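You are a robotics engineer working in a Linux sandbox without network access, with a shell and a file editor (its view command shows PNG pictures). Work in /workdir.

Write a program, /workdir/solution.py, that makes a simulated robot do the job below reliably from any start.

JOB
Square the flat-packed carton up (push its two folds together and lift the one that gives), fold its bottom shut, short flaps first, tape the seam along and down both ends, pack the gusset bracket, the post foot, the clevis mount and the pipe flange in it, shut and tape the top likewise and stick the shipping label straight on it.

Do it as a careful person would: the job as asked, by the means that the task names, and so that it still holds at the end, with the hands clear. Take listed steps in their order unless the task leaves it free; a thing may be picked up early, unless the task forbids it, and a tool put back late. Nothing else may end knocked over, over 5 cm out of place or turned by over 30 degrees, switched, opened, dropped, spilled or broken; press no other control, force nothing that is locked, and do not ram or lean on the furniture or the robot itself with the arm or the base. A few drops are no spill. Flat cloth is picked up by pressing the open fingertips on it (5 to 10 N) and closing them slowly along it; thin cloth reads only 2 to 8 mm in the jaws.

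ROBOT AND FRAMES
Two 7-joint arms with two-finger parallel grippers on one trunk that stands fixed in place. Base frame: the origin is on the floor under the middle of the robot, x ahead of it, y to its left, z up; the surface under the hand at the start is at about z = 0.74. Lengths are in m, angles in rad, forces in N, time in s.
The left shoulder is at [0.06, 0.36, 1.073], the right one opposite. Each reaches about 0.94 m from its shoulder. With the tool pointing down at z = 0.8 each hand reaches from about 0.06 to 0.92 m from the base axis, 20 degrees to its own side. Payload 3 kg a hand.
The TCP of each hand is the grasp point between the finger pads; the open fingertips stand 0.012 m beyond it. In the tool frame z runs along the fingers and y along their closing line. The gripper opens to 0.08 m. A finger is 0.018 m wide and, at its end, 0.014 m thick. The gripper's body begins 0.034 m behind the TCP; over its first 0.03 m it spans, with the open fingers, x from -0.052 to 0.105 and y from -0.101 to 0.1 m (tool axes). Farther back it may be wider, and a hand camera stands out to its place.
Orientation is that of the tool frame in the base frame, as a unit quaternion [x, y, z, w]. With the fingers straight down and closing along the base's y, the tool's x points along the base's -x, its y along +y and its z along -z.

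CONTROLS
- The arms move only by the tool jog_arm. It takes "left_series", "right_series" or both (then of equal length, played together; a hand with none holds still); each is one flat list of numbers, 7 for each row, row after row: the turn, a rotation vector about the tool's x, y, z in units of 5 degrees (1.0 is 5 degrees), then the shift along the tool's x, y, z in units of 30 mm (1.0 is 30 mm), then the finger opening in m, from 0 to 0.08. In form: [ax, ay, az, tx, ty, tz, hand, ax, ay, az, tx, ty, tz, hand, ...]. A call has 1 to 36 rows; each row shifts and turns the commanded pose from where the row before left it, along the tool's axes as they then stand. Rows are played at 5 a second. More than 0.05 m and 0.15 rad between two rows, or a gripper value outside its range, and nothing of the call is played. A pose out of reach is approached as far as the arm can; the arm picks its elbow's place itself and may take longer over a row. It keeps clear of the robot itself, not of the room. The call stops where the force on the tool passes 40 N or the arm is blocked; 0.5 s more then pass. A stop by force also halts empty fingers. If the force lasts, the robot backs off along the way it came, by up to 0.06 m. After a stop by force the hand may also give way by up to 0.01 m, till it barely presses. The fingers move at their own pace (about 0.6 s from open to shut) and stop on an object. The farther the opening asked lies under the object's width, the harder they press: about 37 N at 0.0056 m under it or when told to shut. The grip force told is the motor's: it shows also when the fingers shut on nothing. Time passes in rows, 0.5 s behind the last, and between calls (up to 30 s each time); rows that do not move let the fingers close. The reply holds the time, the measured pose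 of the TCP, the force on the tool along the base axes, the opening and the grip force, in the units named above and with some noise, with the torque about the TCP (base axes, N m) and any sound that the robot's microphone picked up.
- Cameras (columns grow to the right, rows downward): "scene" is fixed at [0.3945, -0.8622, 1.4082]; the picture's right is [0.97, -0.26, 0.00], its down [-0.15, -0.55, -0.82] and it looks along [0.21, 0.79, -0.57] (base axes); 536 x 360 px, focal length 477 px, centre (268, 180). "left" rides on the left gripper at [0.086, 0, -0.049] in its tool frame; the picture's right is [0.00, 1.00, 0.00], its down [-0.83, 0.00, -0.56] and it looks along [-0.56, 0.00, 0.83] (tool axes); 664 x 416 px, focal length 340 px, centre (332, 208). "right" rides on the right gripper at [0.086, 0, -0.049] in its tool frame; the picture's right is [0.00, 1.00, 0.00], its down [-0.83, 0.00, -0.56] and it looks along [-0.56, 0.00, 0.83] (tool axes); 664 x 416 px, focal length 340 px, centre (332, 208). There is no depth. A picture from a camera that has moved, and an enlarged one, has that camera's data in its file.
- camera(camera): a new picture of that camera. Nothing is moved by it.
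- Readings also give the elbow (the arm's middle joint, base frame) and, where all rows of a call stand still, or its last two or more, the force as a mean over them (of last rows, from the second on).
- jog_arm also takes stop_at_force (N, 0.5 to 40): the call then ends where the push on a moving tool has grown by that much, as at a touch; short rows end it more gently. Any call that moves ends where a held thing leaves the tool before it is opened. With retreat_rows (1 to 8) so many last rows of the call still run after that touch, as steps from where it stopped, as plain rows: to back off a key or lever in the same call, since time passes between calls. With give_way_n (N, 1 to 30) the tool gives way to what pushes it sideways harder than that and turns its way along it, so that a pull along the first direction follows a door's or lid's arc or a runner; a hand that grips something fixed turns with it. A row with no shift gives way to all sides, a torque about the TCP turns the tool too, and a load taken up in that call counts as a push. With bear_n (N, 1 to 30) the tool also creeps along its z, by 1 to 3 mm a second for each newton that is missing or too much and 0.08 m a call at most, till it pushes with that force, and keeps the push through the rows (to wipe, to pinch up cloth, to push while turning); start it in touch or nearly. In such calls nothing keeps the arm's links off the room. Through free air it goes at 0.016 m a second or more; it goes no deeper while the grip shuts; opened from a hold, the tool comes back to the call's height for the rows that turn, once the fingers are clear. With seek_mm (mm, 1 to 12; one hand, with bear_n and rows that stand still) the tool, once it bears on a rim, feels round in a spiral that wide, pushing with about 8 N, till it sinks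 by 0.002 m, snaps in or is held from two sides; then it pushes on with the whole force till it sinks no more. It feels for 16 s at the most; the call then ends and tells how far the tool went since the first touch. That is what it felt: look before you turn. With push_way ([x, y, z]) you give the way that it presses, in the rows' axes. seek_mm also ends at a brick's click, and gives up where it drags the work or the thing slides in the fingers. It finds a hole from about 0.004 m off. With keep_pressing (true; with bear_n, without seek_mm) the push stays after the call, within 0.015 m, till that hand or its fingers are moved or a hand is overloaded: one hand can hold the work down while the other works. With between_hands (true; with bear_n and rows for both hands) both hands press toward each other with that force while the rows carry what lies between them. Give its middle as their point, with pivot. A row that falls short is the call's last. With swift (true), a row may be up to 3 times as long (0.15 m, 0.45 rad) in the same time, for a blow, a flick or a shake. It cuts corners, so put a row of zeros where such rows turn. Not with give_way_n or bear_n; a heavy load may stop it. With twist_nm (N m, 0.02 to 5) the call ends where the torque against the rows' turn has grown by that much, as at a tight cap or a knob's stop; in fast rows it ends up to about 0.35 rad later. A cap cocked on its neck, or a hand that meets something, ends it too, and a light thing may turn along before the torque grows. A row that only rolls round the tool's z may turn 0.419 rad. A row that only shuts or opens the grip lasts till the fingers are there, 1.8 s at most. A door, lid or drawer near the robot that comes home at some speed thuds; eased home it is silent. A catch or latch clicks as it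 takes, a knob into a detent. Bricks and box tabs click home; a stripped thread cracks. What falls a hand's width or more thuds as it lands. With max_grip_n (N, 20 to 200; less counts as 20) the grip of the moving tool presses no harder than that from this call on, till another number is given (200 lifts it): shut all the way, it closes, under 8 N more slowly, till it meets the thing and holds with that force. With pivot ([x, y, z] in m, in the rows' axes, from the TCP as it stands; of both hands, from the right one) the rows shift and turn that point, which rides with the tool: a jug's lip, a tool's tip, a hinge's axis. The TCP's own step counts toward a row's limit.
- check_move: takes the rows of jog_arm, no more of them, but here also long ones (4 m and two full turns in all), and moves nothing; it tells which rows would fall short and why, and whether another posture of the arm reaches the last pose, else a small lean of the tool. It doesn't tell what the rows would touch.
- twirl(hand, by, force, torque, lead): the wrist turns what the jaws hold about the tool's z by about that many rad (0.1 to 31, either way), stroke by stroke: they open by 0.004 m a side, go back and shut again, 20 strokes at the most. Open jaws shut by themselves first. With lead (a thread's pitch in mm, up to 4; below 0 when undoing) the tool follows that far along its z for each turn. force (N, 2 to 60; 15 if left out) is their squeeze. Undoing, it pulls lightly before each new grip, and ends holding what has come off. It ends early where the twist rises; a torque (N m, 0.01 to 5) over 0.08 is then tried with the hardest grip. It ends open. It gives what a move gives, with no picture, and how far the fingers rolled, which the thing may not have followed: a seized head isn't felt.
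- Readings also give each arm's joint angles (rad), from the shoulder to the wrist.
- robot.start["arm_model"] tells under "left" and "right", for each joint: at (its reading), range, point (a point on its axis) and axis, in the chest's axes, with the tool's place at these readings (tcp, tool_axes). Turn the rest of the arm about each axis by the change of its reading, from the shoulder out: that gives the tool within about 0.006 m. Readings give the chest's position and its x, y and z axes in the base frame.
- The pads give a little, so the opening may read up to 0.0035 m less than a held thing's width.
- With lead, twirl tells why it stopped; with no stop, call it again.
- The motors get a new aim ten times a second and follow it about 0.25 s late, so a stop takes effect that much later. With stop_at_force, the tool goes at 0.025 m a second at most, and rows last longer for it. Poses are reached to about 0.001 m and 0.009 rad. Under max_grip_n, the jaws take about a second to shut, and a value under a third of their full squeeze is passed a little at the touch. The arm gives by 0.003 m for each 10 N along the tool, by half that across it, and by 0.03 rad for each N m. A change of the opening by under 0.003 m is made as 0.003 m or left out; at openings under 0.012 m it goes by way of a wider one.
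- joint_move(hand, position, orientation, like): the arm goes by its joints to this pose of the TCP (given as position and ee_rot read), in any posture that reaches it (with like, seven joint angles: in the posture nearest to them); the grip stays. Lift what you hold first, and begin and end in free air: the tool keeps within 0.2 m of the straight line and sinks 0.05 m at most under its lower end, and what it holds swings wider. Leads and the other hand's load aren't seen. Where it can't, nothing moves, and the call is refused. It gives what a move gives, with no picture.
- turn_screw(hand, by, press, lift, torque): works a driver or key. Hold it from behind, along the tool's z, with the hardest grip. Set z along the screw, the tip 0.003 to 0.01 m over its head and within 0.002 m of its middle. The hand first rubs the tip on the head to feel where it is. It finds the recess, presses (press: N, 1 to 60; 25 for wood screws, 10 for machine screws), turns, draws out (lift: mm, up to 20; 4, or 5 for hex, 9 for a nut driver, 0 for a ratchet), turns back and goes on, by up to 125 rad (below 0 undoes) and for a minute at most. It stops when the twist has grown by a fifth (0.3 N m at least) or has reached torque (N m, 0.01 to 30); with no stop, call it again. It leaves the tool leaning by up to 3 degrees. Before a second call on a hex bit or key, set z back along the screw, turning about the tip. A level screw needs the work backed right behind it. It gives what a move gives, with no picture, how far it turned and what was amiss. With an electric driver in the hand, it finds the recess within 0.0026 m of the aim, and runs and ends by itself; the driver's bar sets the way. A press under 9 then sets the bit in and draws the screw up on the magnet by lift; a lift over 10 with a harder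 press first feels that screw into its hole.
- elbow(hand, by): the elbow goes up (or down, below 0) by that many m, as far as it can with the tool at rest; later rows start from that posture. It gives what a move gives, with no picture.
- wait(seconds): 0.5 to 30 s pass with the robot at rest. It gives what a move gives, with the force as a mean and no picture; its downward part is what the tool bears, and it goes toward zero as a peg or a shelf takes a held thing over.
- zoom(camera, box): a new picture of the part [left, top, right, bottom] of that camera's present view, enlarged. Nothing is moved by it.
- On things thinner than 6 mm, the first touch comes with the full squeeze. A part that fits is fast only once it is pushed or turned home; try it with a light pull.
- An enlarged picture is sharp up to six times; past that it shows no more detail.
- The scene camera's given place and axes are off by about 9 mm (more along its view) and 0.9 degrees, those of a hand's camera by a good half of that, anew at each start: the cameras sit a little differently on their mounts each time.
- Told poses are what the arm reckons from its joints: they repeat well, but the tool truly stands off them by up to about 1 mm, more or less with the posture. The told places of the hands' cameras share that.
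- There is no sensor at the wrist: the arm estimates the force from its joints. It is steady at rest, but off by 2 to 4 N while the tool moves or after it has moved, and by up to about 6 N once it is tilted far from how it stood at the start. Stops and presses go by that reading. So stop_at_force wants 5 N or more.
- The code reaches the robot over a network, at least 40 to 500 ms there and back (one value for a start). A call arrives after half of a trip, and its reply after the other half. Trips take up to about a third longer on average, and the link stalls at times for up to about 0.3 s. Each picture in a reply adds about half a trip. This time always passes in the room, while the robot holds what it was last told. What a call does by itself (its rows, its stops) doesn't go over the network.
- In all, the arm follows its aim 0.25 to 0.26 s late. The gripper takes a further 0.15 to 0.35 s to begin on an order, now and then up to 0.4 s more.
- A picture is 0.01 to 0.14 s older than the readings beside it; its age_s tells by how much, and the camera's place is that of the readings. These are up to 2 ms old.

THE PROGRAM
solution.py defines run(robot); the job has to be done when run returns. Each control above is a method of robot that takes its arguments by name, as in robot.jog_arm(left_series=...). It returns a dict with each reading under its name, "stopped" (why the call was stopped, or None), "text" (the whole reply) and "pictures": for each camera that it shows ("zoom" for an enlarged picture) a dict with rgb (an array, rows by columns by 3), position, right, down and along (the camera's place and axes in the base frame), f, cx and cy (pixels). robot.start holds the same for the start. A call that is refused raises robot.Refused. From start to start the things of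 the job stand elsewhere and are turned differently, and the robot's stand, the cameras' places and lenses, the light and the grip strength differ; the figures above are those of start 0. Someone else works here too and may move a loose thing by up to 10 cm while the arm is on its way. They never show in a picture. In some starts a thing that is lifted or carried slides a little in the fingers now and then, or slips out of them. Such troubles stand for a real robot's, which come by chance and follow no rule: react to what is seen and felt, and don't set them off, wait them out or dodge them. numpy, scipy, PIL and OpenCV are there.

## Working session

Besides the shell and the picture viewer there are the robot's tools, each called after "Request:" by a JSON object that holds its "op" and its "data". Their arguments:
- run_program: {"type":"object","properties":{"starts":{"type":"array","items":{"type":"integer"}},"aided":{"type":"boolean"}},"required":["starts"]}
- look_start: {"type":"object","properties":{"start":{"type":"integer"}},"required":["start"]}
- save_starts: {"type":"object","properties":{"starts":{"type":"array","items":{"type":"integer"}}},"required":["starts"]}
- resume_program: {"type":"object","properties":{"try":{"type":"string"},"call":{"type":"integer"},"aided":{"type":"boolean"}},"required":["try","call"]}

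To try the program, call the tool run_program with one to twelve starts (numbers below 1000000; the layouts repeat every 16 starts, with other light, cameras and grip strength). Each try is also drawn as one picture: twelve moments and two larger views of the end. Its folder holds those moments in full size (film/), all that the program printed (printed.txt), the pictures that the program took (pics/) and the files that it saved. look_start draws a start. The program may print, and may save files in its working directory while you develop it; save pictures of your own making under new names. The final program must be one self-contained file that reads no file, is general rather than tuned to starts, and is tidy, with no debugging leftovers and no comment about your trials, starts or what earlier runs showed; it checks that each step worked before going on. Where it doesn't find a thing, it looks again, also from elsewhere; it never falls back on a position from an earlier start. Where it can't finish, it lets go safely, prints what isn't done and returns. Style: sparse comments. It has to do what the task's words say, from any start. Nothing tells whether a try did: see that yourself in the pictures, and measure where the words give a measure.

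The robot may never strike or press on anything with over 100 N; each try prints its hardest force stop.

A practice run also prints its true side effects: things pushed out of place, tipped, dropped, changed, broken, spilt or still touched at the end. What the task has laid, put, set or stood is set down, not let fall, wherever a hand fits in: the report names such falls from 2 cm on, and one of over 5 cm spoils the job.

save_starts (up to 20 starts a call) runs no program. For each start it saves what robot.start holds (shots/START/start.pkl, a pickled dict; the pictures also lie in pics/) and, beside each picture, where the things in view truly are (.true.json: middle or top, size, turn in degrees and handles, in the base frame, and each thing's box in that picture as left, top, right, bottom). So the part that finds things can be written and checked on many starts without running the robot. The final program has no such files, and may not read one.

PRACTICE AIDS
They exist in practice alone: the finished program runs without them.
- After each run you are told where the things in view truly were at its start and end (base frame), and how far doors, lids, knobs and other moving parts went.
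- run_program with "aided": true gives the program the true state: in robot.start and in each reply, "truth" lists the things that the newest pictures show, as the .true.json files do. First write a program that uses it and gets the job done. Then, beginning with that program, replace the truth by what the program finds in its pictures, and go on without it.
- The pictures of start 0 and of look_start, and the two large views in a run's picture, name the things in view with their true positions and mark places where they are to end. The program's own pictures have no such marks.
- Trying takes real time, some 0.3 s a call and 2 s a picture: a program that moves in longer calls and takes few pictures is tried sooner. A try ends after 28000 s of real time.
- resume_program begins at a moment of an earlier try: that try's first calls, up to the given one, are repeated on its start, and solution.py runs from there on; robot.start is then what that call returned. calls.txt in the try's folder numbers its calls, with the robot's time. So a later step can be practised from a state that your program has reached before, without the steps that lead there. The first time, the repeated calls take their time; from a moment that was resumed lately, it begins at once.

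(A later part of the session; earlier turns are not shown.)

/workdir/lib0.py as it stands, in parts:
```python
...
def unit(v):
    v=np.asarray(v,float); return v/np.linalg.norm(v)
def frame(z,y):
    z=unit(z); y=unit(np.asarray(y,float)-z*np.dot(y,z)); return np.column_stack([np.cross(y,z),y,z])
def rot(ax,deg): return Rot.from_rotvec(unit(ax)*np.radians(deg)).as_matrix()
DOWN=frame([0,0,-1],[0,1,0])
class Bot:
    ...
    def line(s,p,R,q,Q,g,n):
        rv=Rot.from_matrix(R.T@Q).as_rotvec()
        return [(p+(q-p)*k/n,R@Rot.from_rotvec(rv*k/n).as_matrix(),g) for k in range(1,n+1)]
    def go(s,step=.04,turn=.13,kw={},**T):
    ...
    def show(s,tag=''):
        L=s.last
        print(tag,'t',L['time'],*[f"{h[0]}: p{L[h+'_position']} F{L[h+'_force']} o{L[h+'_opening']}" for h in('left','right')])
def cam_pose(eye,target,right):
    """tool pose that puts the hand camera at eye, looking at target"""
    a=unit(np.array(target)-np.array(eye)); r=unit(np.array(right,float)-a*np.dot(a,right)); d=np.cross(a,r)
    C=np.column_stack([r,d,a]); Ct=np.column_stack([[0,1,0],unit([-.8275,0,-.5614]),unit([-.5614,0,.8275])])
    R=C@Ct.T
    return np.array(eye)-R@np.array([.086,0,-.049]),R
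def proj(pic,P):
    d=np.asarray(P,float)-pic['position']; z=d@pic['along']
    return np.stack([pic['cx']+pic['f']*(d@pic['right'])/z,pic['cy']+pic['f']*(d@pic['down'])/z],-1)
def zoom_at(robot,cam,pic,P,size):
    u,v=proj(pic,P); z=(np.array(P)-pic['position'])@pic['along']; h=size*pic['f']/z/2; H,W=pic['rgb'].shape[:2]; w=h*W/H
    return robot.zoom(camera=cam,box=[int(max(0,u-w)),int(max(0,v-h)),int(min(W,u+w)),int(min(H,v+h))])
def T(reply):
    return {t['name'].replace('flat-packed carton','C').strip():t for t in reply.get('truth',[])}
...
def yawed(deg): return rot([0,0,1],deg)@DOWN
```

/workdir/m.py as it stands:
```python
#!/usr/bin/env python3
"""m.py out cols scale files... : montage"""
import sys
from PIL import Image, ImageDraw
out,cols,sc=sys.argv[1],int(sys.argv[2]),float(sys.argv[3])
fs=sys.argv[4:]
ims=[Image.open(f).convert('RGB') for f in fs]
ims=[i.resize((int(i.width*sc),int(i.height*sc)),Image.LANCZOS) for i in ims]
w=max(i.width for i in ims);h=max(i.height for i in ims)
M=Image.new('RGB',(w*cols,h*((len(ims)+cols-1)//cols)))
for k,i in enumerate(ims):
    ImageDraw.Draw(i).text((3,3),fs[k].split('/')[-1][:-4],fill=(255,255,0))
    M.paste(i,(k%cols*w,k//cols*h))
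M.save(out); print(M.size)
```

Request:
{"op": "run_program", "data": {"starts": [10], "aided": true}}

```text
start 10: the program ran to its end; ended at 28 s after 19 calls; force stops 0; side effects: none; picture: runs/005_start10/film.png
truly, at the start (base frame, m): flat-packed carton middle [0.64, -0.175, 0.742], turned -90.0 degrees; gusset bracket middle [0.517, 0.029, 0.759], turned -105.0 degrees; flat-packed carton inside top [0.595, -0.175, 0.818], turned -90.0 degrees; post foot middle [0.511, 0.21, 0.759], turned -106.0 degrees; clevis mount middle [0.642, 0.018, 0.759], turned -134.0 degrees; pipe flange middle [0.655, 0.166, 0.758], turned 30.0 degrees; shipping label middle [0.75, 0.06, 0.815], turned -90.0 degrees; flat-packed carton back wall middle [0.64, -0.325, 0.751], turned to 178.0 degrees (shut 90.0, open 0.0); flat-packed carton back bottom flap middle [0.551, -0.325, 0.751], turned to 0.0 degrees (shut 90.0, open 0.0); flat-packed carton back top flap middle [0.729, -0.325, 0.751], turned to 0.0 degrees (shut 90.0, open 0.0); flat-packed carton front bottom flap middle [0.551, -0.175, 0.742], turned to 0.0 degrees (shut 90.0, open 0.0); flat-packed carton left wall middle [0.64, -0.145, 0.748], turned to 2.0 degrees (shut 90.0, open 0.0); flat-packed carton left bottom flap middle [0.555, -0.145, 0.748], turned to 0.0 degrees (shut 90.0, open 0.0); small crate middle [0.71, 0.33, 0.777], turned 1.0 degrees; flat-packed carton front top flap middle [0.729, -0.175, 0.742], turned to 0.0 degrees (shut 90.0, open 0.0); red tape gun middle [0.664, -0.573, 0.769], turned 5.0 degrees
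truly, at the end (base frame, m): flat-packed carton middle [0.64, -0.171, 0.742], turned -90.0 degrees; gusset bracket middle [0.517, 0.029, 0.759], turned -105.0 degrees; flat-packed carton inside top [0.595, -0.171, 0.818], turned -90.0 degrees; post foot middle [0.511, 0.21, 0.759], turned -106.0 degrees; clevis mount middle [0.642, 0.018, 0.759], turned -134.0 degrees; pipe flange middle [0.655, 0.166, 0.758], turned 30.0 degrees; shipping label middle [0.75, 0.06, 0.815], turned -90.0 degrees; flat-packed carton left wall middle [0.64, -0.132, 0.779], turned to 26.4 degrees (shut 90.0, open 0.0); flat-packed carton left bottom flap middle [0.555, -0.132, 0.779], turned to 0.0 degrees (shut 90.0, open 0.0); flat-packed carton left top flap middle [0.725, -0.132, 0.779], turned to 0.0 degrees (shut 90.0, open 0.0); flat-packed carton front bottom flap middle [0.551, -0.171, 0.742], turned to 0.1 degrees (shut 90.0, open 0.0); flat-packed carton front top flap middle [0.729, -0.17, 0.742], turned to 0.1 degrees (shut 90.0, open 0.0); label feeder middle [0.776, 0.06, 0.777], turned -90.0 degrees; red tape gun middle [0.664, -0.573, 0.769], turned 5.0 degrees; flat-packed carton right wall middle [0.641, -0.344, 0.775], turned to 26.4 degrees (shut 90.0, open 0.0); flat-packed carton back wall middle [0.641, -0.305, 0.812], turned to 153.6 degrees (shut 90.0, open 0.0)
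truly, parts that move: flat-packed carton back wall turns from 90 (shut) to 0 (open) degrees: 178 at the start, 100.3 to 178 on the way, 153.6 at the end; flat-packed carton back bottom flap turns from 90 (shut) to 0 (open) degrees: 0 at the start, 0 to 0 on the way, 0 at the end; flat-packed carton back top flap turns from 90 (shut) to 0 (open) degrees: 0 at the start, 0 to 0 on the way, 0 at the end; flat-packed carton front bottom flap turns from 90 (shut) to 0 (open) degrees: 0 at the start, 0 to 0.1 on the way, 0.1 at the end; flat-packed carton left wall turns from 90 (shut) to 0 (open) degrees: 2 at the start, 2 to 79.7 on the way, 26.4 at the end; flat-packed carton left bottom flap turns from 90 (shut) to 0 (open) degrees: 0 at the start, 0 to 0 on the way, 0 at the end; flat-packed carton front top flap turns from 90 (shut) to 0 (open) degrees: 0 at the start, 0 to 0.1 on the way, 0.1 at the end; flat-packed carton left top flap turns from 90 (shut) to 0 (open) degrees: 0 at the start, 0 to 0 on the way, 0 at the end
 -0.4466, 0.78] F[-2.5, -2.8, -0.3] o0.05
 t 6.6 l: p[0.6395, -0.0548, 0.7541] F[-0.3, -1.6, 0.4] o0.05 r: p[0.6401, -0.4467, 0.7562] F[0.1, -2.4, 1.6] o0.05
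C[0.64, -0.175, 0.742] yaw -90.0 tilt 0 bB:0 bt:0 bw:178 fB:0 ft:0 lB:0 lt:0 lw:2 
 t 9.3 l: p[0.6401, -0.0515, 0.7542] F[-1.1, 5.1, 1.1] o0.05 r: p[0.6408, -0.431, 0.7572] F[-1.0, -9.1, 0.3] o0.05
C[0.641, -0.165, 0.742] yaw -90.0 tilt 0 bB:0 bt:0 bw:178 fB:0 ft:0 lB:0 lt:0 lw:2 
10 t 11.1 l: p[0.6405, -0.0503, 0.754] F[-0.6, 7.2, 1.8] o0.0502 r: p[0.6403, -0.4287, 0.7839] F[-0.2, -11.9, 1.6] o0.0501
C[0.642, -0.164, 0.75] yaw -90.0 tilt 4 bB:0 bt:0 bw:178 fB:0 ft:0 lB:0 lt:0 lw:2 
20 t 12.8 l: p[0.6408, -0.0481, 0.754] F[-1.5, 11.6, 1.7] o0.0502 r: p[0.6413, -0.4234, 0.8092] F[-0.6, -18.6, 2.3] o0.0501
C[0.642, -0.161, 0.757] yaw -90.0 tilt 8 bB:0 bt:0 bw:178 fB:0 ft:0 lB:0 lt:0 lw:2 
30 t 14.5 l: p[0.6408, -0.0484, 0.7539] F[-1.7, 11.2, 1.8] o0.0502 r: p[0.6414, -0.4061, 0.833] F[0.1, -14.6, 2.7] o0.0501
C[0.642, -0.163, 0.742] yaw -90.0 tilt 0 bB:0 bt:0 bw:147 fB:0 ft:0 lB:0 lt:0 lw:33 
C[0.642, -0.163, 0.742] yaw -90.0 tilt 0 bB:0 bt:0 bw:147 fB:0 ft:0 lB:0 lt:0 lw:33 rB:-0 
40 t 16.6 l: p[0.6404, -0.05, 0.7536] F[-0.8, 7.9, 0.5] o0.0501 r: p[0.6407, -0.3928, 0.8535] F[-2.3, -9.6, 4.4] o0.0501
C[0.641, -0.165, 0.742] yaw -90.0 tilt 0 bB:0 bt:0 bw:138 fB:0 ft:0 lB:0 lt:0 lw:42 rB:-0 
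50 t 18.3 l: p[0.6407, -0.0509, 0.755] F[-2.0, 7.6, 2.4] o0.05 r: p[0.6401, -0.3757, 0.8711] F[-1.1, -11.1, 1.8] o0.0501
C[0.641, -0.167, 0.742] yaw -90.0 tilt 0 bB:0 bt:0 bw:128 fB:0 ft:0 lB:0 lt:0 lw:52 rB:-0 
60 t 20.0 l: p[0.6436, -0.0479, 0.7592] F[-1.8, 16.3, 10.9] o0.05 r: p[0.6408, -0.3572, 0.8867] F[-0.6, -15.1, 2.3] o0.0501
C[0.644, -0.173, 0.742] yaw -91.0 tilt 0 bB:0 bt:0 bw:117 fB:0 ft:0 lB:0 lt:0 lw:63 rB:-0 
C[0.644, -0.173, 0.742] yaw -91.0 tilt 0 bB:0 bt:0 bw:117 fB:0 ft:0 lB:0 lt:0 lw:63 rB:-0 
70 t 22.1 l: p[0.6456, -0.046, 0.7639] F[-3.4, 22.4, 19.3] o0.05 r: p[0.6413, -0.3311, 0.901] F[0.5, -17.4, 3.8] o0.0503
C[0.644, -0.189, 0.742] yaw -91.0 tilt 0 bB:0 bt:0 bw:100 fB:0 ft:0 lB:0 lt:0 lw:80 rB:-0 
 t 25.2 l: p[0.6396, -0.0543, 0.7531] F[-0.3, -1.9, 0.4] o0.05 r: p[0.6412, -0.3827, 0.8972] F[0.8, -2.0, 0.6] o0.05
C[0.64, -0.171, 0.742] yaw -90.0 tilt 0 bB:0 bt:0 bw:154 fB:0 ft:0 lB:0 lt:0 lw:26 rw:26 
 t 27.3 l: p[0.6396, -0.0541, 0.7531] F[-0.1, -2.0, 0.2] o0.05 r: p[0.6416, -0.4831, 0.9476] F[-2.3, -2.8, 0.9] o0.05
C[0.64, -0.171, 0.742] yaw -90.0 tilt 0 bw:154 fB:0 ft:0 lB:0 lt:0 lw:26 rB:-0
```

```bash
cd /workdir/runs/005_start10/pics; ls *.png | tr '\n' ' '; ../../../m.py /workdir/tmp/a.png 3 1 $(ls *scene.png | tail -5) $(ls *right.png | tail -1)
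```

```text
000_left.png 000_right.png 000_scene.png 005_scene.png 006_right.png 012_scene.png 017_scene.png 020_scene.png 022_scene.png (1992, 832)
```

View /workdir/tmp/a.png

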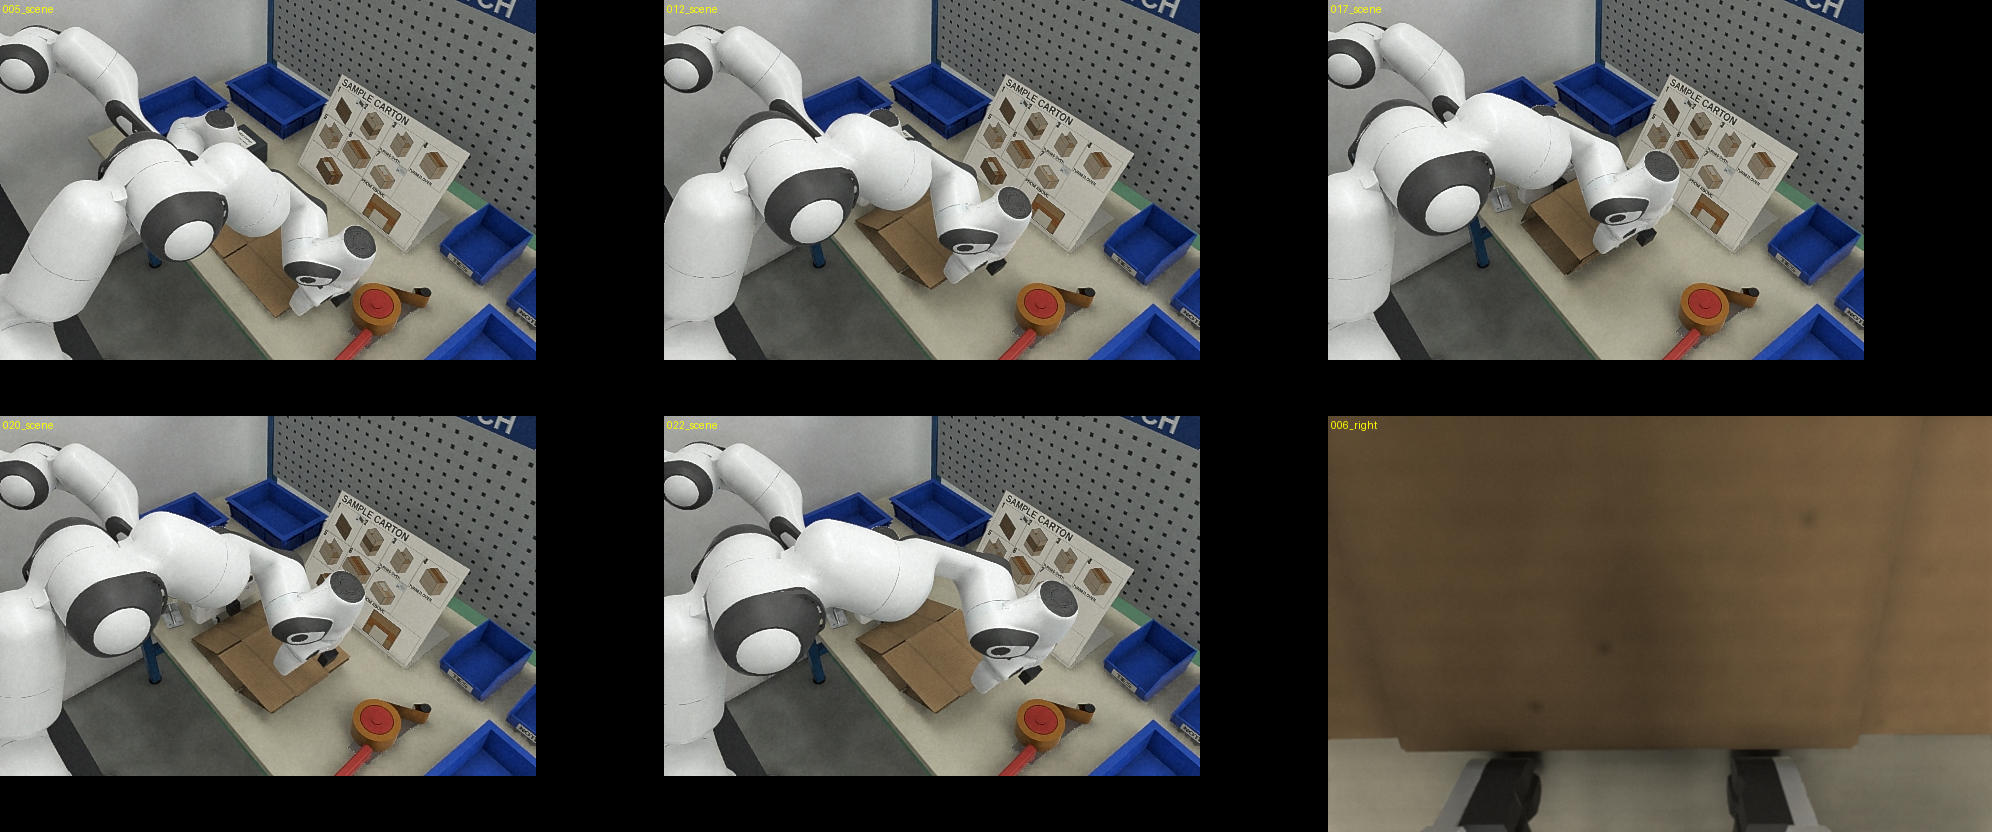

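```bash
cd /workdir; cat > tmp/e1.py <<'E'
def run(robot):
    b=Bot(robot)
    # right hand photographed by left camera
    P=np.array([.5,-.1,.98])
    p,R=cam_pose([.5,.28,1.08],[.5,-.1,1.08],[1,0,0])
    b.go(right=(P,DOWN,.08),left=([.5,.25,1.05],yawed(-90)))
    b.go(left=(p,R)); b.show()
    robot.camera(camera='left')
    b.go(right=(P,yawed(90),.0)); b.show()
    pic=robot.camera(camera='left')['pictures']['left']
    zoom_at(robot,'left',pic,P,.08)
    b.go(right=(P,yawed(180),.03)); b.show()
    pic=robot.camera(camera='left')['pictures']['left']
    zoom_at(robot,'left',pic,P,.08)
    b.go(right=(P,DOWN,.0),left=([.45,.35,1.05],R))
    # probe on flat carton (top at .753)
    X=np.array([.62,-.27,.87])
    for name,R in [('down',DOWN),('-x30',rot([0,1,0],30)@DOWN),('-x45',rot([0,1,0],45)@DOWN),('+x25',rot([0,1,0],-25)@DOWN),('+x40',rot([0,1,0],-40)@DOWN),('y30',rot([1,0,0],30)@DOWN),('y50',rot([1,0,0],50)@DOWN),('y-30',rot([1,0,0],-30)@DOWN)]:
        b.go(right=(X,R)); b.go(right=(X-[0,0,.03],R))
        b.go(right=(X-[0,0,.115],R),step=.005,kw=dict(stop_at_force=6)); 
        L=b.last; print(name,L['right_position'],L['right_force'],L['right_moment'])
        b.go(right=(X,R))
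E
cat lib0.py tmp/e1.py > solution.py
```

```text
(no output)
```

Request:
{"op": "run_program", "data": {"starts": [14]}}

```text
start 14: the program crashed; ended at 23 s after 14 calls; force stops 0; side effects: none; picture: runs/006_start14/film.png
truly, at the start (base frame, m): flat-packed carton middle [0.54, -0.125, 0.742], turned -90.0 degrees; gusset bracket middle [0.389, 0.055, 0.759], turned 108.0 degrees; flat-packed carton inside top [0.495, -0.125, 0.818], turned -90.0 degrees; post foot middle [0.435, 0.19, 0.759], turned -96.0 degrees; clevis mount middle [0.52, 0.044, 0.759], turned -106.0 degrees; pipe flange middle [0.547, 0.165, 0.758], turned 87.0 degrees; shipping label middle [0.65, 0.11, 0.815], turned -90.0 degrees; flat-packed carton back wall middle [0.54, -0.275, 0.751], turned to 178.0 degrees (shut 90.0, open 0.0); flat-packed carton right wall middle [0.54, -0.305, 0.744], turned to 2.0 degrees (shut 90.0, open 0.0); flat-packed carton back bottom flap middle [0.451, -0.275, 0.751], turned to 0.0 degrees (shut 90.0, open 0.0); flat-packed carton back top flap middle [0.629, -0.275, 0.751], turned to 0.0 degrees (shut 90.0, open 0.0); label feeder middle [0.676, 0.11, 0.777], turned -90.0 degrees; flat-packed carton right bottom flap middle [0.455, -0.305, 0.744], turned to -0.0 degrees (shut 90.0, open 0.0); flat-packed carton left wall middle [0.54, -0.095, 0.748], turned to 2.0 degrees (shut 90.0, open 0.0); flat-packed carton front bottom flap middle [0.451, -0.125, 0.742], turned to 0.0 degrees (shut 90.0, open 0.0); flat-packed carton front top flap middle [0.629, -0.125, 0.742], turned to 0.0 degrees (shut 90.0, open 0.0)
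truly, at the end (base frame, m): flat-packed carton middle [0.54, -0.125, 0.742], turned -90.0 degrees; gusset bracket middle [0.389, 0.055, 0.759], turned 108.0 degrees; flat-packed carton inside top [0.495, -0.125, 0.818], turned -90.0 degrees; post foot middle [0.435, 0.19, 0.759], turned -96.0 degrees; clevis mount middle [0.52, 0.044, 0.759], turned -106.0 degrees; pipe flange middle [0.547, 0.165, 0.758], turned 87.0 degrees; shipping label middle [0.65, 0.11, 0.815], turned -90.0 degrees; flat-packed carton left wall middle [0.54, -0.095, 0.748], turned to 2.0 degrees (shut 90.0, open 0.0); flat-packed carton left bottom flap middle [0.455, -0.095, 0.748], turned to 0.0 degrees (shut 90.0, open 0.0); flat-packed carton front bottom flap middle [0.451, -0.125, 0.742], turned to 0.0 degrees (shut 90.0, open 0.0); flat-packed carton left top flap middle [0.625, -0.095, 0.748], turned to 0.0 degrees (shut 90.0, open 0.0); flat-packed carton front top flap middle [0.629, -0.125, 0.742], turned to 0.0 degrees (shut 90.0, open 0.0); flat-packed carton back wall middle [0.54, -0.275, 0.751], turned to 178.0 degrees (shut 90.0, open 0.0); flat-packed carton back bottom flap middle [0.451, -0.275, 0.751], turned to 0.0 degrees (shut 90.0, open 0.0); flat-packed carton right bottom flap middle [0.455, -0.305, 0.744], turned to -0.0 degrees (shut 90.0, open 0.0); flat-packed carton back top flap middle [0.629, -0.275, 0.751], turned to 0.0 degrees (shut 90.0, open 0.0)
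truly, parts that move: flat-packed carton back wall turns from 90 (shut) to 0 (open) degrees: 178 at the start, 178 to 178 on the way, 178 at the end; flat-packed carton right wall turns from 90 (shut) to 0 (open) degrees: 2 at the start, 2 to 2 on the way, 2 at the end; flat-packed carton back bottom flap turns from 90 (shut) to 0 (open) degrees: 0 at the start, 0 to 0 on the way, 0 at the end; flat-packed carton back top flap turns from 90 (shut) to 0 (open) degrees: 0 at the start, 0 to 0 on the way, 0 at the end; flat-packed carton right bottom flap turns from 90 (shut) to 0 (open) degrees: -0 at the start, -0 to -0 on the way, -0 at the end; flat-packed carton left wall turns from 90 (shut) to 0 (open) degrees: 2 at the start, 2 to 2 on the way, 2 at the end; flat-packed carton front bottom flap turns from 90 (shut) to 0 (open) degrees: 0 at the start, 0 to 0 on the way, 0 at the end; flat-packed carton front top flap turns from 90 (shut) to 0 (open) degrees: 0 at the start, 0 to 0 on the way, 0 at the end
 t 5.5 l: p[0.5002, 0.1919, 1.124] F[0.6, -0.1, -2.2] o0.0799 r: p[0.5001, -0.1007, 0.9804] F[0.4, -0.3, 1.4] o0.0799
 t 9.0 l: p[0.5006, 0.1921, 1.1238] F[0.7, 0.0, -2.1] o0.0799 r: p[0.5003, -0.1001, 0.9805] F[0.3, 0.1, 1.4] o0.0
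 t 12.8 l: p[0.5007, 0.1921, 1.1238] F[0.8, -0.1, -2.1] o0.0799 r: p[0.5004, -0.1001, 0.9808] F[-1.6, -0.5, 1.7] o0.03
Traceback (most recent call last):
  File "solution.py", line 83, in run
    b.go(right=(X-[0,0,.115],R),step=.005,kw=dict(stop_at_force=6));
    ~~~~^^^^^^^^^^^^^^^^^^^^^^^^^^^^^^^^^^^^^^^^^^^^^^^^^^^^^^^^^^^
  File "solution.py", line 33, in go
    return s.play(paths,**kw)
           ~~~~~~^^^^^^^^^^^^
  File "solution.py", line 37, in play
    s.last=s.r.jog_arm(**{h+'_series':s.rows(h,paths[h][i:i+36]) for h in paths},**kw)
           ~~~~~~~~~~~^^^^^^^^^^^^^^^^^^^^^^^^^^^^^^^^^^^^^^^^^^^^^^^^^^^^^^^^^^^^^^^^
Refused: row 1 steps farther than a row can; nothing moved
```

```bash
cd /workdir/runs/006*/pics; cat ../printed.txt | cut -c1-150; ../../../m.py /workdir/tmp/a.png 2 1 $(ls *left.png | tail -3) $(ls *zoom.png)
```

```text
 t 5.5 l: p[0.5002, 0.1919, 1.124] F[0.6, -0.1, -2.2] o0.0799 r: p[0.5001, -0.1007, 0.9804] F[0.4, -0.3, 1.4] o0.0799
 t 9.0 l: p[0.5006, 0.1921, 1.1238] F[0.7, 0.0, -2.1] o0.0799 r: p[0.5003, -0.1001, 0.9805] F[0.3, 0.1, 1.4] o0.0
 t 12.8 l: p[0.5007, 0.1921, 1.1238] F[0.8, -0.1, -2.1] o0.0799 r: p[0.5004, -0.1001, 0.9808] F[-1.6, -0.5, 1.7] o0.03
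Traceback (most recent call last):
  File "solution.py", line 83, in run
    b.go(right=(X-[0,0,.115],R),step=.005,kw=dict(stop_at_force=6));
    ~~~~^^^^^^^^^^^^^^^^^^^^^^^^^^^^^^^^^^^^^^^^^^^^^^^^^^^^^^^^^^^
  File "solution.py", line 33, in go
    return s.play(paths,**kw)
           ~~~~~~^^^^^^^^^^^^
  File "solution.py", line 37, in play
    s.last=s.r.jog_arm(**{h+'_series':s.rows(h,paths[h][i:i+36]) for h in paths},**kw)
           ~~~~~~~~~~~^^^^^^^^^^^^^^^^^^^^^^^^^^^^^^^^^^^^^^^^^^^^^^^^^^^^^^^^^^^^^^^^
Refused: row 1 steps farther than a row can; nothing moved
(1328, 1248)
```

View /workdir/tmp/a.png

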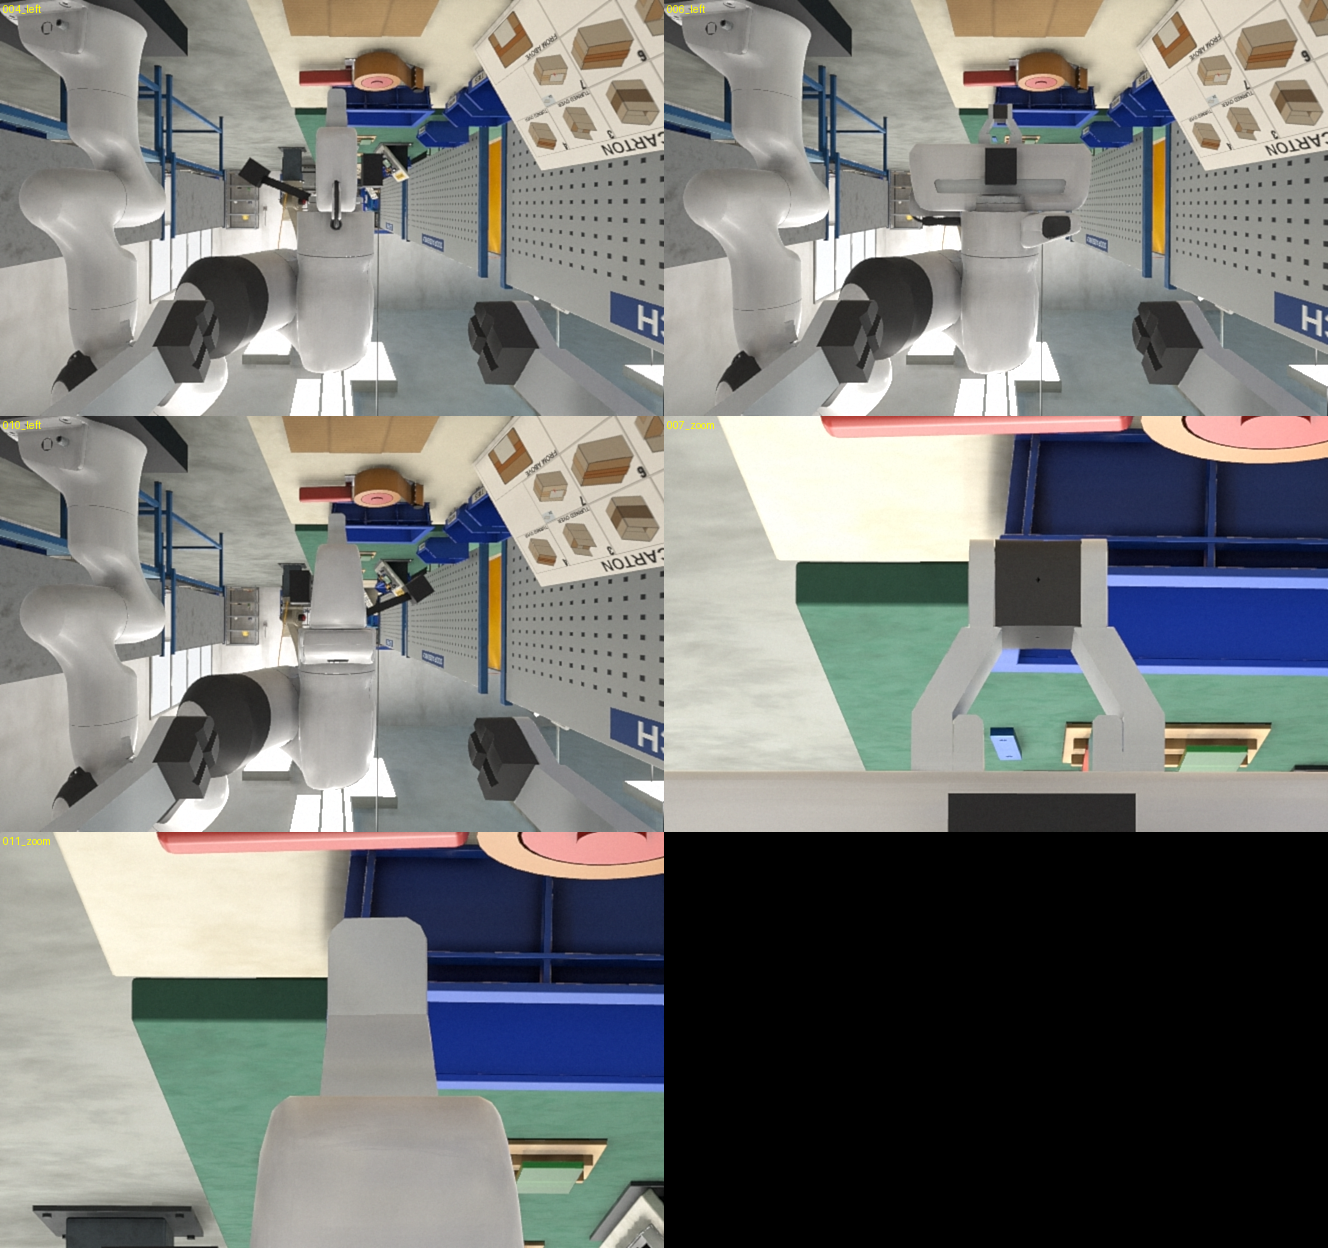

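View /workdir/runs/006_start14/film/11_23s.png

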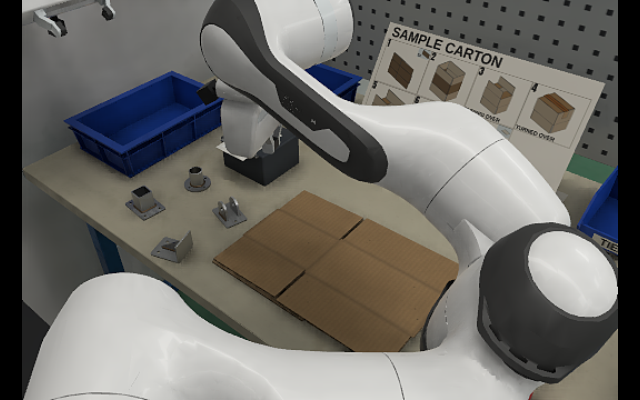

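```bash
cd /workdir; cat > kin.py <<'E'
import numpy as np, pickle
from scipy.spatial.transform import Rotation as Rot
from lib0 import *
ST=pickle.load(open('/workdir/shots/0/start.pkl','rb'))
def rod(a,t):
    K=np.array([[0,-a[2],a[1]],[a[2],0,-a[0]],[-a[1],a[0],0]]); return np.eye(3)+np.sin(t)*K+(1-np.cos(t))*K@K
class Arm:
    def __init__(s,h):
        m=ST['arm_model'][h]; s.h=h
        s.at=np.array(m['at']); s.rng=np.array(m['range']); s.pt=np.array(m['point'])+[0,0,1.073]; s.ax=np.array([unit(a) for a in m['axis']])
        s.tcp=np.array(m['tcp'])+[0,0,1.073]; s.R=Rot.from_matrix(np.array(m['tool_axes']).T).as_matrix()
        s.home=np.array([0,0,0,2.2,0,1.0,0]); 
    def fk(s,q):
        R=np.eye(3); t=np.zeros(3); P=[];A=[]
        for i in range(7):
            P.append(R@s.pt[i]+t); A.append(R@s.ax[i]); r=rod(s.ax[i],q[i]-s.at[i])
            t=t+R@(s.pt[i]-r@s.pt[i]); R=R@r
        return R@s.tcp+t,R@s.R,np.array(P),np.array(A)
    def ik(s,p,Q,q,it=60,k=.05):
        q=q.copy(); mid=s.rng.mean(1); half=(s.rng[:,1]-s.rng[:,0])/2
        for i in range(it):
            x,R,P,A=s.fk(q); e=np.r_[p-x,.3*Rot.from_matrix(Q@R.T).as_rotvec()]
            J=np.vstack([np.cross(A,x-P).T,.3*A.T]); Ji=J.T@np.linalg.inv(J@J.T+1e-4*np.eye(6))
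            u=(q-mid)/half; g=-(q-s.home)*.3-u**7*3
            d=Ji@e+(k if i<it-8 else 0)*(np.eye(7)-Ji@J)@g; d*=min(1,.2/np.abs(d).max())
            q=np.clip(q+d,s.rng[:,0],s.rng[:,1])
        x,R,P,A=s.fk(q)
        return q,np.linalg.norm(p-x)+.3*Rot.from_matrix(Q@R.T).magnitude()
    def follow(s,poses,q=None,verbose=True):
        q=s.at.copy() if q is None else q
        for p,Q in poses:
            x,R,_,_=s.fk(q); rv=Rot.from_matrix(R.T@Q).as_rotvec(); p=np.array(p,float)
            n=int(max(np.linalg.norm(rv)/.15,np.linalg.norm(p-x)/.04))+1; worst=0
            for i in range(1,n+1):
                q,e=s.ik(x+(p-x)*i/n,R@Rot.from_rotvec(rv*i/n).as_matrix(),q,it=16); worst=max(worst,e)
            if verbose: print(p.round(2),'q',q.round(2),'err %.3f/%.3f'%(e,worst),'margin %.2f'%np.minimum(q-s.rng[:,0],s.rng[:,1]-q).min(),'elb',s.fk(q)[2][3].round(2),'wr',s.fk(q)[2][5].round(2))
        return q
L,Rr=Arm('left'),Arm('right')
E
cat > tmp/k1.py <<'E'
import sys; sys.path.insert(0,'/workdir')
from kin import *
np.set_printoptions(suppress=True,linewidth=200)
def use(az,phi,flip):
    z=np.array([np.cos(np.radians(az)),np.sin(np.radians(az)),0]); up=np.array([0,0,1.]); t=np.cross(up,z)
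    hd=np.cos(np.radians(phi))*up+np.sin(np.radians(phi))*t
    x=-hd if flip else hd
    return frame(z,np.cross(z,x)),hd,t
for flip in(0,1):
  for az in(90,45,0):
    print('flip',flip,'az',az)
    c=np.array([.6,-.2,.85])
    P=[([.6,-.55,.95],yawed(90 if flip else 0)),([.6,-.55,.77],yawed(179 if flip else 0)),([.6,-.55,1.],yawed(179 if flip else 0))]
    for u,w,phi in[(-.115,-.05,-30),(0,0,10),(.115,-.05,65)]:
        R,hd,t=use(az,phi,flip); P.append((c+t*u+[0,0,w]+hd*.217,R))
    Rr.follow(P)
E
python3 tmp/k1.py
```

```text
flip 0 az 90
[ 0.6  -0.55  0.95] q [-0.2   0.22 -0.14  2.11  0.04  0.81 -0.37] err 0.000/0.000 margin 0.92 elb [ 0.2  -0.4   1.36] wr [ 0.52 -0.52  1.16]
[ 0.6  -0.55  0.77] q [-0.26  0.6  -0.07  2.1   0.09  0.44 -0.4 ] err 0.000/0.000 margin 0.93 elb [ 0.3  -0.43  1.29] wr [ 0.52 -0.52  0.98]
[ 0.6  -0.55  1.  ] q [-0.23  0.15 -0.11  2.07  0.02  0.92 -0.35] err 0.000/0.000 margin 0.97 elb [ 0.18 -0.4   1.37] wr [ 0.52 -0.52  1.21]
[ 0.82 -0.2   0.99] q [-0.27  1.09  0.38  1.05  1.23  1.48  1.59] err 0.000/0.000 margin 0.49 elb [ 0.37 -0.42  1.15] wr [ 0.75 -0.41  1.03]
[ 0.56 -0.2   1.06] q [-0.47  0.19  0.38  2.26  1.45  1.58  0.53] err 0.000/0.000 margin 0.77 elb [ 0.19 -0.39  1.37] wr [ 0.51 -0.41  1.13]
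[ 0.29 -0.2   0.89] q [-0.3   0.22  0.09  2.92  1.36  1.55 -1.13] err 0.000/0.000 margin 0.12 elb [ 0.2  -0.4   1.36] wr [ 0.29 -0.41  0.98]
flip 0 az 45
[ 0.6  -0.55  0.95] q [-0.2   0.22 -0.14  2.11  0.04  0.81 -0.37] err 0.000/0.000 margin 0.92 elb [ 0.2  -0.4   1.36] wr [ 0.52 -0.52  1.16]
[ 0.6  -0.55  0.77] q [-0.26  0.6  -0.07  2.1   0.09  0.44 -0.4 ] err 0.000/0.000 margin 0.93 elb [ 0.3  -0.43  1.29] wr [ 0.52 -0.52  0.98]
[ 0.6  -0.55  1.  ] q [-0.23  0.15 -0.11  2.07  0.02  0.92 -0.35] err 0.000/0.000 margin 0.97 elb [ 0.18 -0.4   1.37] wr [ 0.52 -0.52  1.21]
[ 0.76 -0.36  0.99] q [-0.48  0.53  0.3   1.95  1.96  1.12  1.07] err 0.000/0.000 margin 0.90 elb [ 0.27 -0.44  1.31] wr [ 0.58 -0.47  1.06]
[ 0.57 -0.17  1.06] q [-0.15 -0.12  0.34  2.59  2.44  1.06  0.27] err 0.000/0.000 margin 0.42 elb [ 0.1  -0.34  1.4 ] wr [ 0.4  -0.29  1.14]
[0.38 0.02 0.89] q [-0.46  0.79  1.06  2.74  2.86  1.41 -1.79] err 0.002/0.082 margin 0.00 elb [ 0.32 -0.41  1.27] wr [ 0.27 -0.16  0.96]
flip 0 az 0
[ 0.6  -0.55  0.95] q [-0.2   0.22 -0.14  2.11  0.04  0.81 -0.37] err 0.000/0.000 margin 0.92 elb [ 0.2  -0.4   1.36] wr [ 0.52 -0.52  1.16]
[ 0.6  -0.55  0.77] q [-0.26  0.6  -0.07  2.1   0.09  0.44 -0.4 ] err 0.000/0.000 margin 0.93 elb [ 0.3  -0.43  1.29] wr [ 0.52 -0.52  0.98]
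[ 0.6  -0.55  1.  ] q [-0.23  0.15 -0.11  2.07  0.02  0.92 -0.35] err 0.000/0.000 margin 0.97 elb [ 0.18 -0.4   1.37] wr [ 0.52 -0.52  1.21]
[ 0.6  -0.42  0.99] q [-0.05  0.03 -0.11  2.69 -2.86  1.16  0.6 ] err 0.207/0.207 margin 0.00 elb [ 0.15 -0.37  1.39] wr [ 0.38 -0.41  1.07]
[ 0.6  -0.16  1.06] q [ 0.2  -0.05  0.27  2.51 -2.56  0.97 -0.51] err 0.000/0.000 margin 0.30 elb [ 0.12 -0.33  1.39] wr [ 0.39 -0.19  1.15]
[0.6  0.11 0.89] q [ 0.91  0.73  0.01  1.85 -2.15  1.25 -1.6 ] err 0.000/0.000 margin 0.71 elb [ 0.23 -0.14  1.25] wr [0.39 0.07 0.97]
flip 1 az 90
[ 0.6  -0.55  0.95] q [-0.34  0.22 -0.    2.11 -0.    0.81 -1.91] err 0.000/0.000 margin 0.92 elb [ 0.2  -0.41  1.36] wr [ 0.52 -0.52  1.16]
[ 0.6  -0.55  0.77] q [-0.85  0.68  0.48  2.07 -0.6   0.53 -3.05] err 0.000/0.000 margin 0.59 elb [ 0.26 -0.53  1.27] wr [ 0.51 -0.56  0.98]
[ 0.6  -0.55  1.  ] q [-1.31  0.28  1.02  2.06 -0.29  0.95 -3.26] err 0.000/0.000 margin 0.39 elb [ 0.16 -0.47  1.37] wr [ 0.51 -0.54  1.21]
[ 0.82 -0.2   0.99] q [-0.45  1.19  0.73  1.07  0.93  1.34 -1.5 ] err 0.000/0.000 margin 0.54 elb [ 0.37 -0.45  1.13] wr [ 0.74 -0.41  1.03]
[ 0.56 -0.2   1.06] q [-0.98  0.28  0.92  2.27  1.37  1.46 -2.59] err 0.000/0.000 margin 0.77 elb [ 0.19 -0.43  1.36] wr [ 0.5  -0.41  1.13]
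[ 0.29 -0.2   0.89] q [-0.79  0.26  0.55  2.93  1.31  1.44 -3.65] err 0.180/0.180 margin 0.00 elb [ 0.19 -0.44  1.36] wr [ 0.29 -0.41  0.98]
flip 1 az 45
[ 0.6  -0.55  0.95] q [-0.34  0.22 -0.    2.11 -0.    0.81 -1.91] err 0.000/0.000 margin 0.92 elb [ 0.2  -0.41  1.36] wr [ 0.52 -0.52  1.16]
[ 0.6  -0.55  0.77] q [-0.85  0.68  0.48  2.07 -0.6   0.53 -3.05] err 0.000/0.000 margin 0.59 elb [ 0.26 -0.53  1.27] wr [ 0.51 -0.56  0.98]
[ 0.6  -0.55  1.  ] q [-1.31  0.28  1.02  2.06 -0.29  0.95 -3.26] err 0.000/0.000 margin 0.39 elb [ 0.16 -0.47  1.37] wr [ 0.51 -0.54  1.21]
[ 0.76 -0.36  0.99] q [-0.89  0.67  0.78  1.94  1.79  0.89 -2.14] err 0.000/0.000 margin 1.06 elb [ 0.26 -0.51  1.28] wr [ 0.58 -0.48  1.07]
[ 0.57 -0.17  1.06] q [-0.36 -0.13  0.55  2.6   2.45  1.08 -2.86] err 0.000/0.000 margin 0.42 elb [ 0.1  -0.33  1.4 ] wr [ 0.4  -0.29  1.14]
[0.38 0.02 0.89] q [ 0.83  0.19  0.1   2.78  2.86  1.26 -3.65] err 0.288/0.288 margin 0.00 elb [ 0.15 -0.25  1.37] wr [ 0.23 -0.13  1.01]
flip 1 az 0
[ 0.6  -0.55  0.95] q [-0.34  0.22 -0.    2.11 -0.    0.81 -1.91] err 0.000/0.000 margin 0.92 elb [ 0.2  -0.41  1.36] wr [ 0.52 -0.52  1.16]
[ 0.6  -0.55  0.77] q [-0.85  0.68  0.48  2.07 -0.6   0.53 -3.05] err 0.000/0.000 margin 0.59 elb [ 0.26 -0.53  1.27] wr [ 0.51 -0.56  0.98]
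[ 0.6  -0.55  1.  ] q [-1.31  0.28  1.02  2.06 -0.29  0.95 -3.26] err 0.000/0.000 margin 0.39 elb [ 0.16 -0.47  1.37] wr [ 0.51 -0.54  1.21]
[ 0.6  -0.42  0.99] q [-0.23  0.03  0.07  2.69 -2.86  1.16 -2.55] err 0.208/0.208 margin 0.00 elb [ 0.15 -0.38  1.39] wr [ 0.38 -0.41  1.07]
[ 0.6  -0.16  1.06] q [ 0.01 -0.05  0.46  2.51 -2.56  0.96 -3.65] err 0.000/0.000 margin 0.00 elb [ 0.12 -0.32  1.39] wr [ 0.39 -0.19  1.15]
[0.6  0.11 0.89] q [ 1.8   1.23 -1.11  1.8  -1.55  0.53 -3.65] err 0.266/0.266 margin 0.00 elb [ 0.06 -0.04  1.14] wr [0.39 0.09 0.98]
```

```bash
cd /workdir; cat > vt.py <<'E'
import json,numpy as np,cv2
from PIL import Image
from lib0 import *
def load(f):
    f=f[:-4] if f.endswith('.png') else f
    d={k:np.array(v) if isinstance(v,list) else v for k,v in json.load(open(f+'.json')).items()}; d['rgb']=np.array(Image.open(f+'.png').convert('RGB')); return d
def ortho(pic,o,u,v,ur,vr,res,grid=.01):
    """plane o+a*u+b*v; image right=u, up=v"""
    a=np.arange(ur[0],ur[1],res); b=np.arange(vr[1],vr[0],-res); A,B=np.meshgrid(a,b)
    P=np.array(o)+A[...,None]*np.array(u)+B[...,None]*np.array(v); uv=(proj(pic,P)-.5).astype('f4')
    im=cv2.remap(pic['rgb'],uv[...,0],uv[...,1],cv2.INTER_CUBIC)
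    if grid:
        ov=im.copy()
        for x in np.arange(np.ceil(ur[0]/grid),ur[1]/grid):
            c=int(round((x*grid-ur[0])/res)); cv2.line(ov,(c,0),(c,im.shape[0]),(0,255,255) if x%5==0 else (0,0,0),1)
        for y in np.arange(np.ceil(vr[0]/grid),vr[1]/grid):
            c=int(round((vr[1]-y*grid)/res)); cv2.line(ov,(0,c),(im.shape[1],c),(0,255,255) if y%5==0 else (0,0,0),1)
        im=cv2.addWeighted(im,.75,ov,.25,0)
        for x in np.arange(np.ceil(ur[0]/grid/5),ur[1]/grid/5): cv2.putText(im,'%d'%round(x*grid*5000),(int((x*grid*5-ur[0])/res)+2,12),0,.4,(255,0,0))
        for y in np.arange(np.ceil(vr[0]/grid/5),vr[1]/grid/5): cv2.putText(im,'%d'%round(y*grid*5000),(2,int((vr[1]-y*grid*5)/res)-2),0,.4,(255,0,0))
    return im
def save(f,im): Image.fromarray(im).save('/workdir/tmp/'+f+'.png')
E
cat > tmp/v1.py <<'E'
import sys; sys.path.insert(0,'/workdir')
from vt import *
G=rot([0,0,1],23); 
p=load('runs/003_start8/pics/009_right'); q=load('runs/004_start8/pics/011_zoom')
ims=[ortho(p,[.694,-.546,z],G[:,0],G[:,1],(-.17,.17),(-.07,.07),.0004) for z in(.795,.742)]
a=np.vstack(ims)
b=np.vstack([ortho(q,[.694,-.546,z],G[:,0],G[:,1],(.09,.17),(-.07,.0),.0002) for z in(.794,.742)])
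save('a',np.hstack([a[:700],b[:700]]))
E
python3 tmp/v1.py
```

```text
(no output)
```

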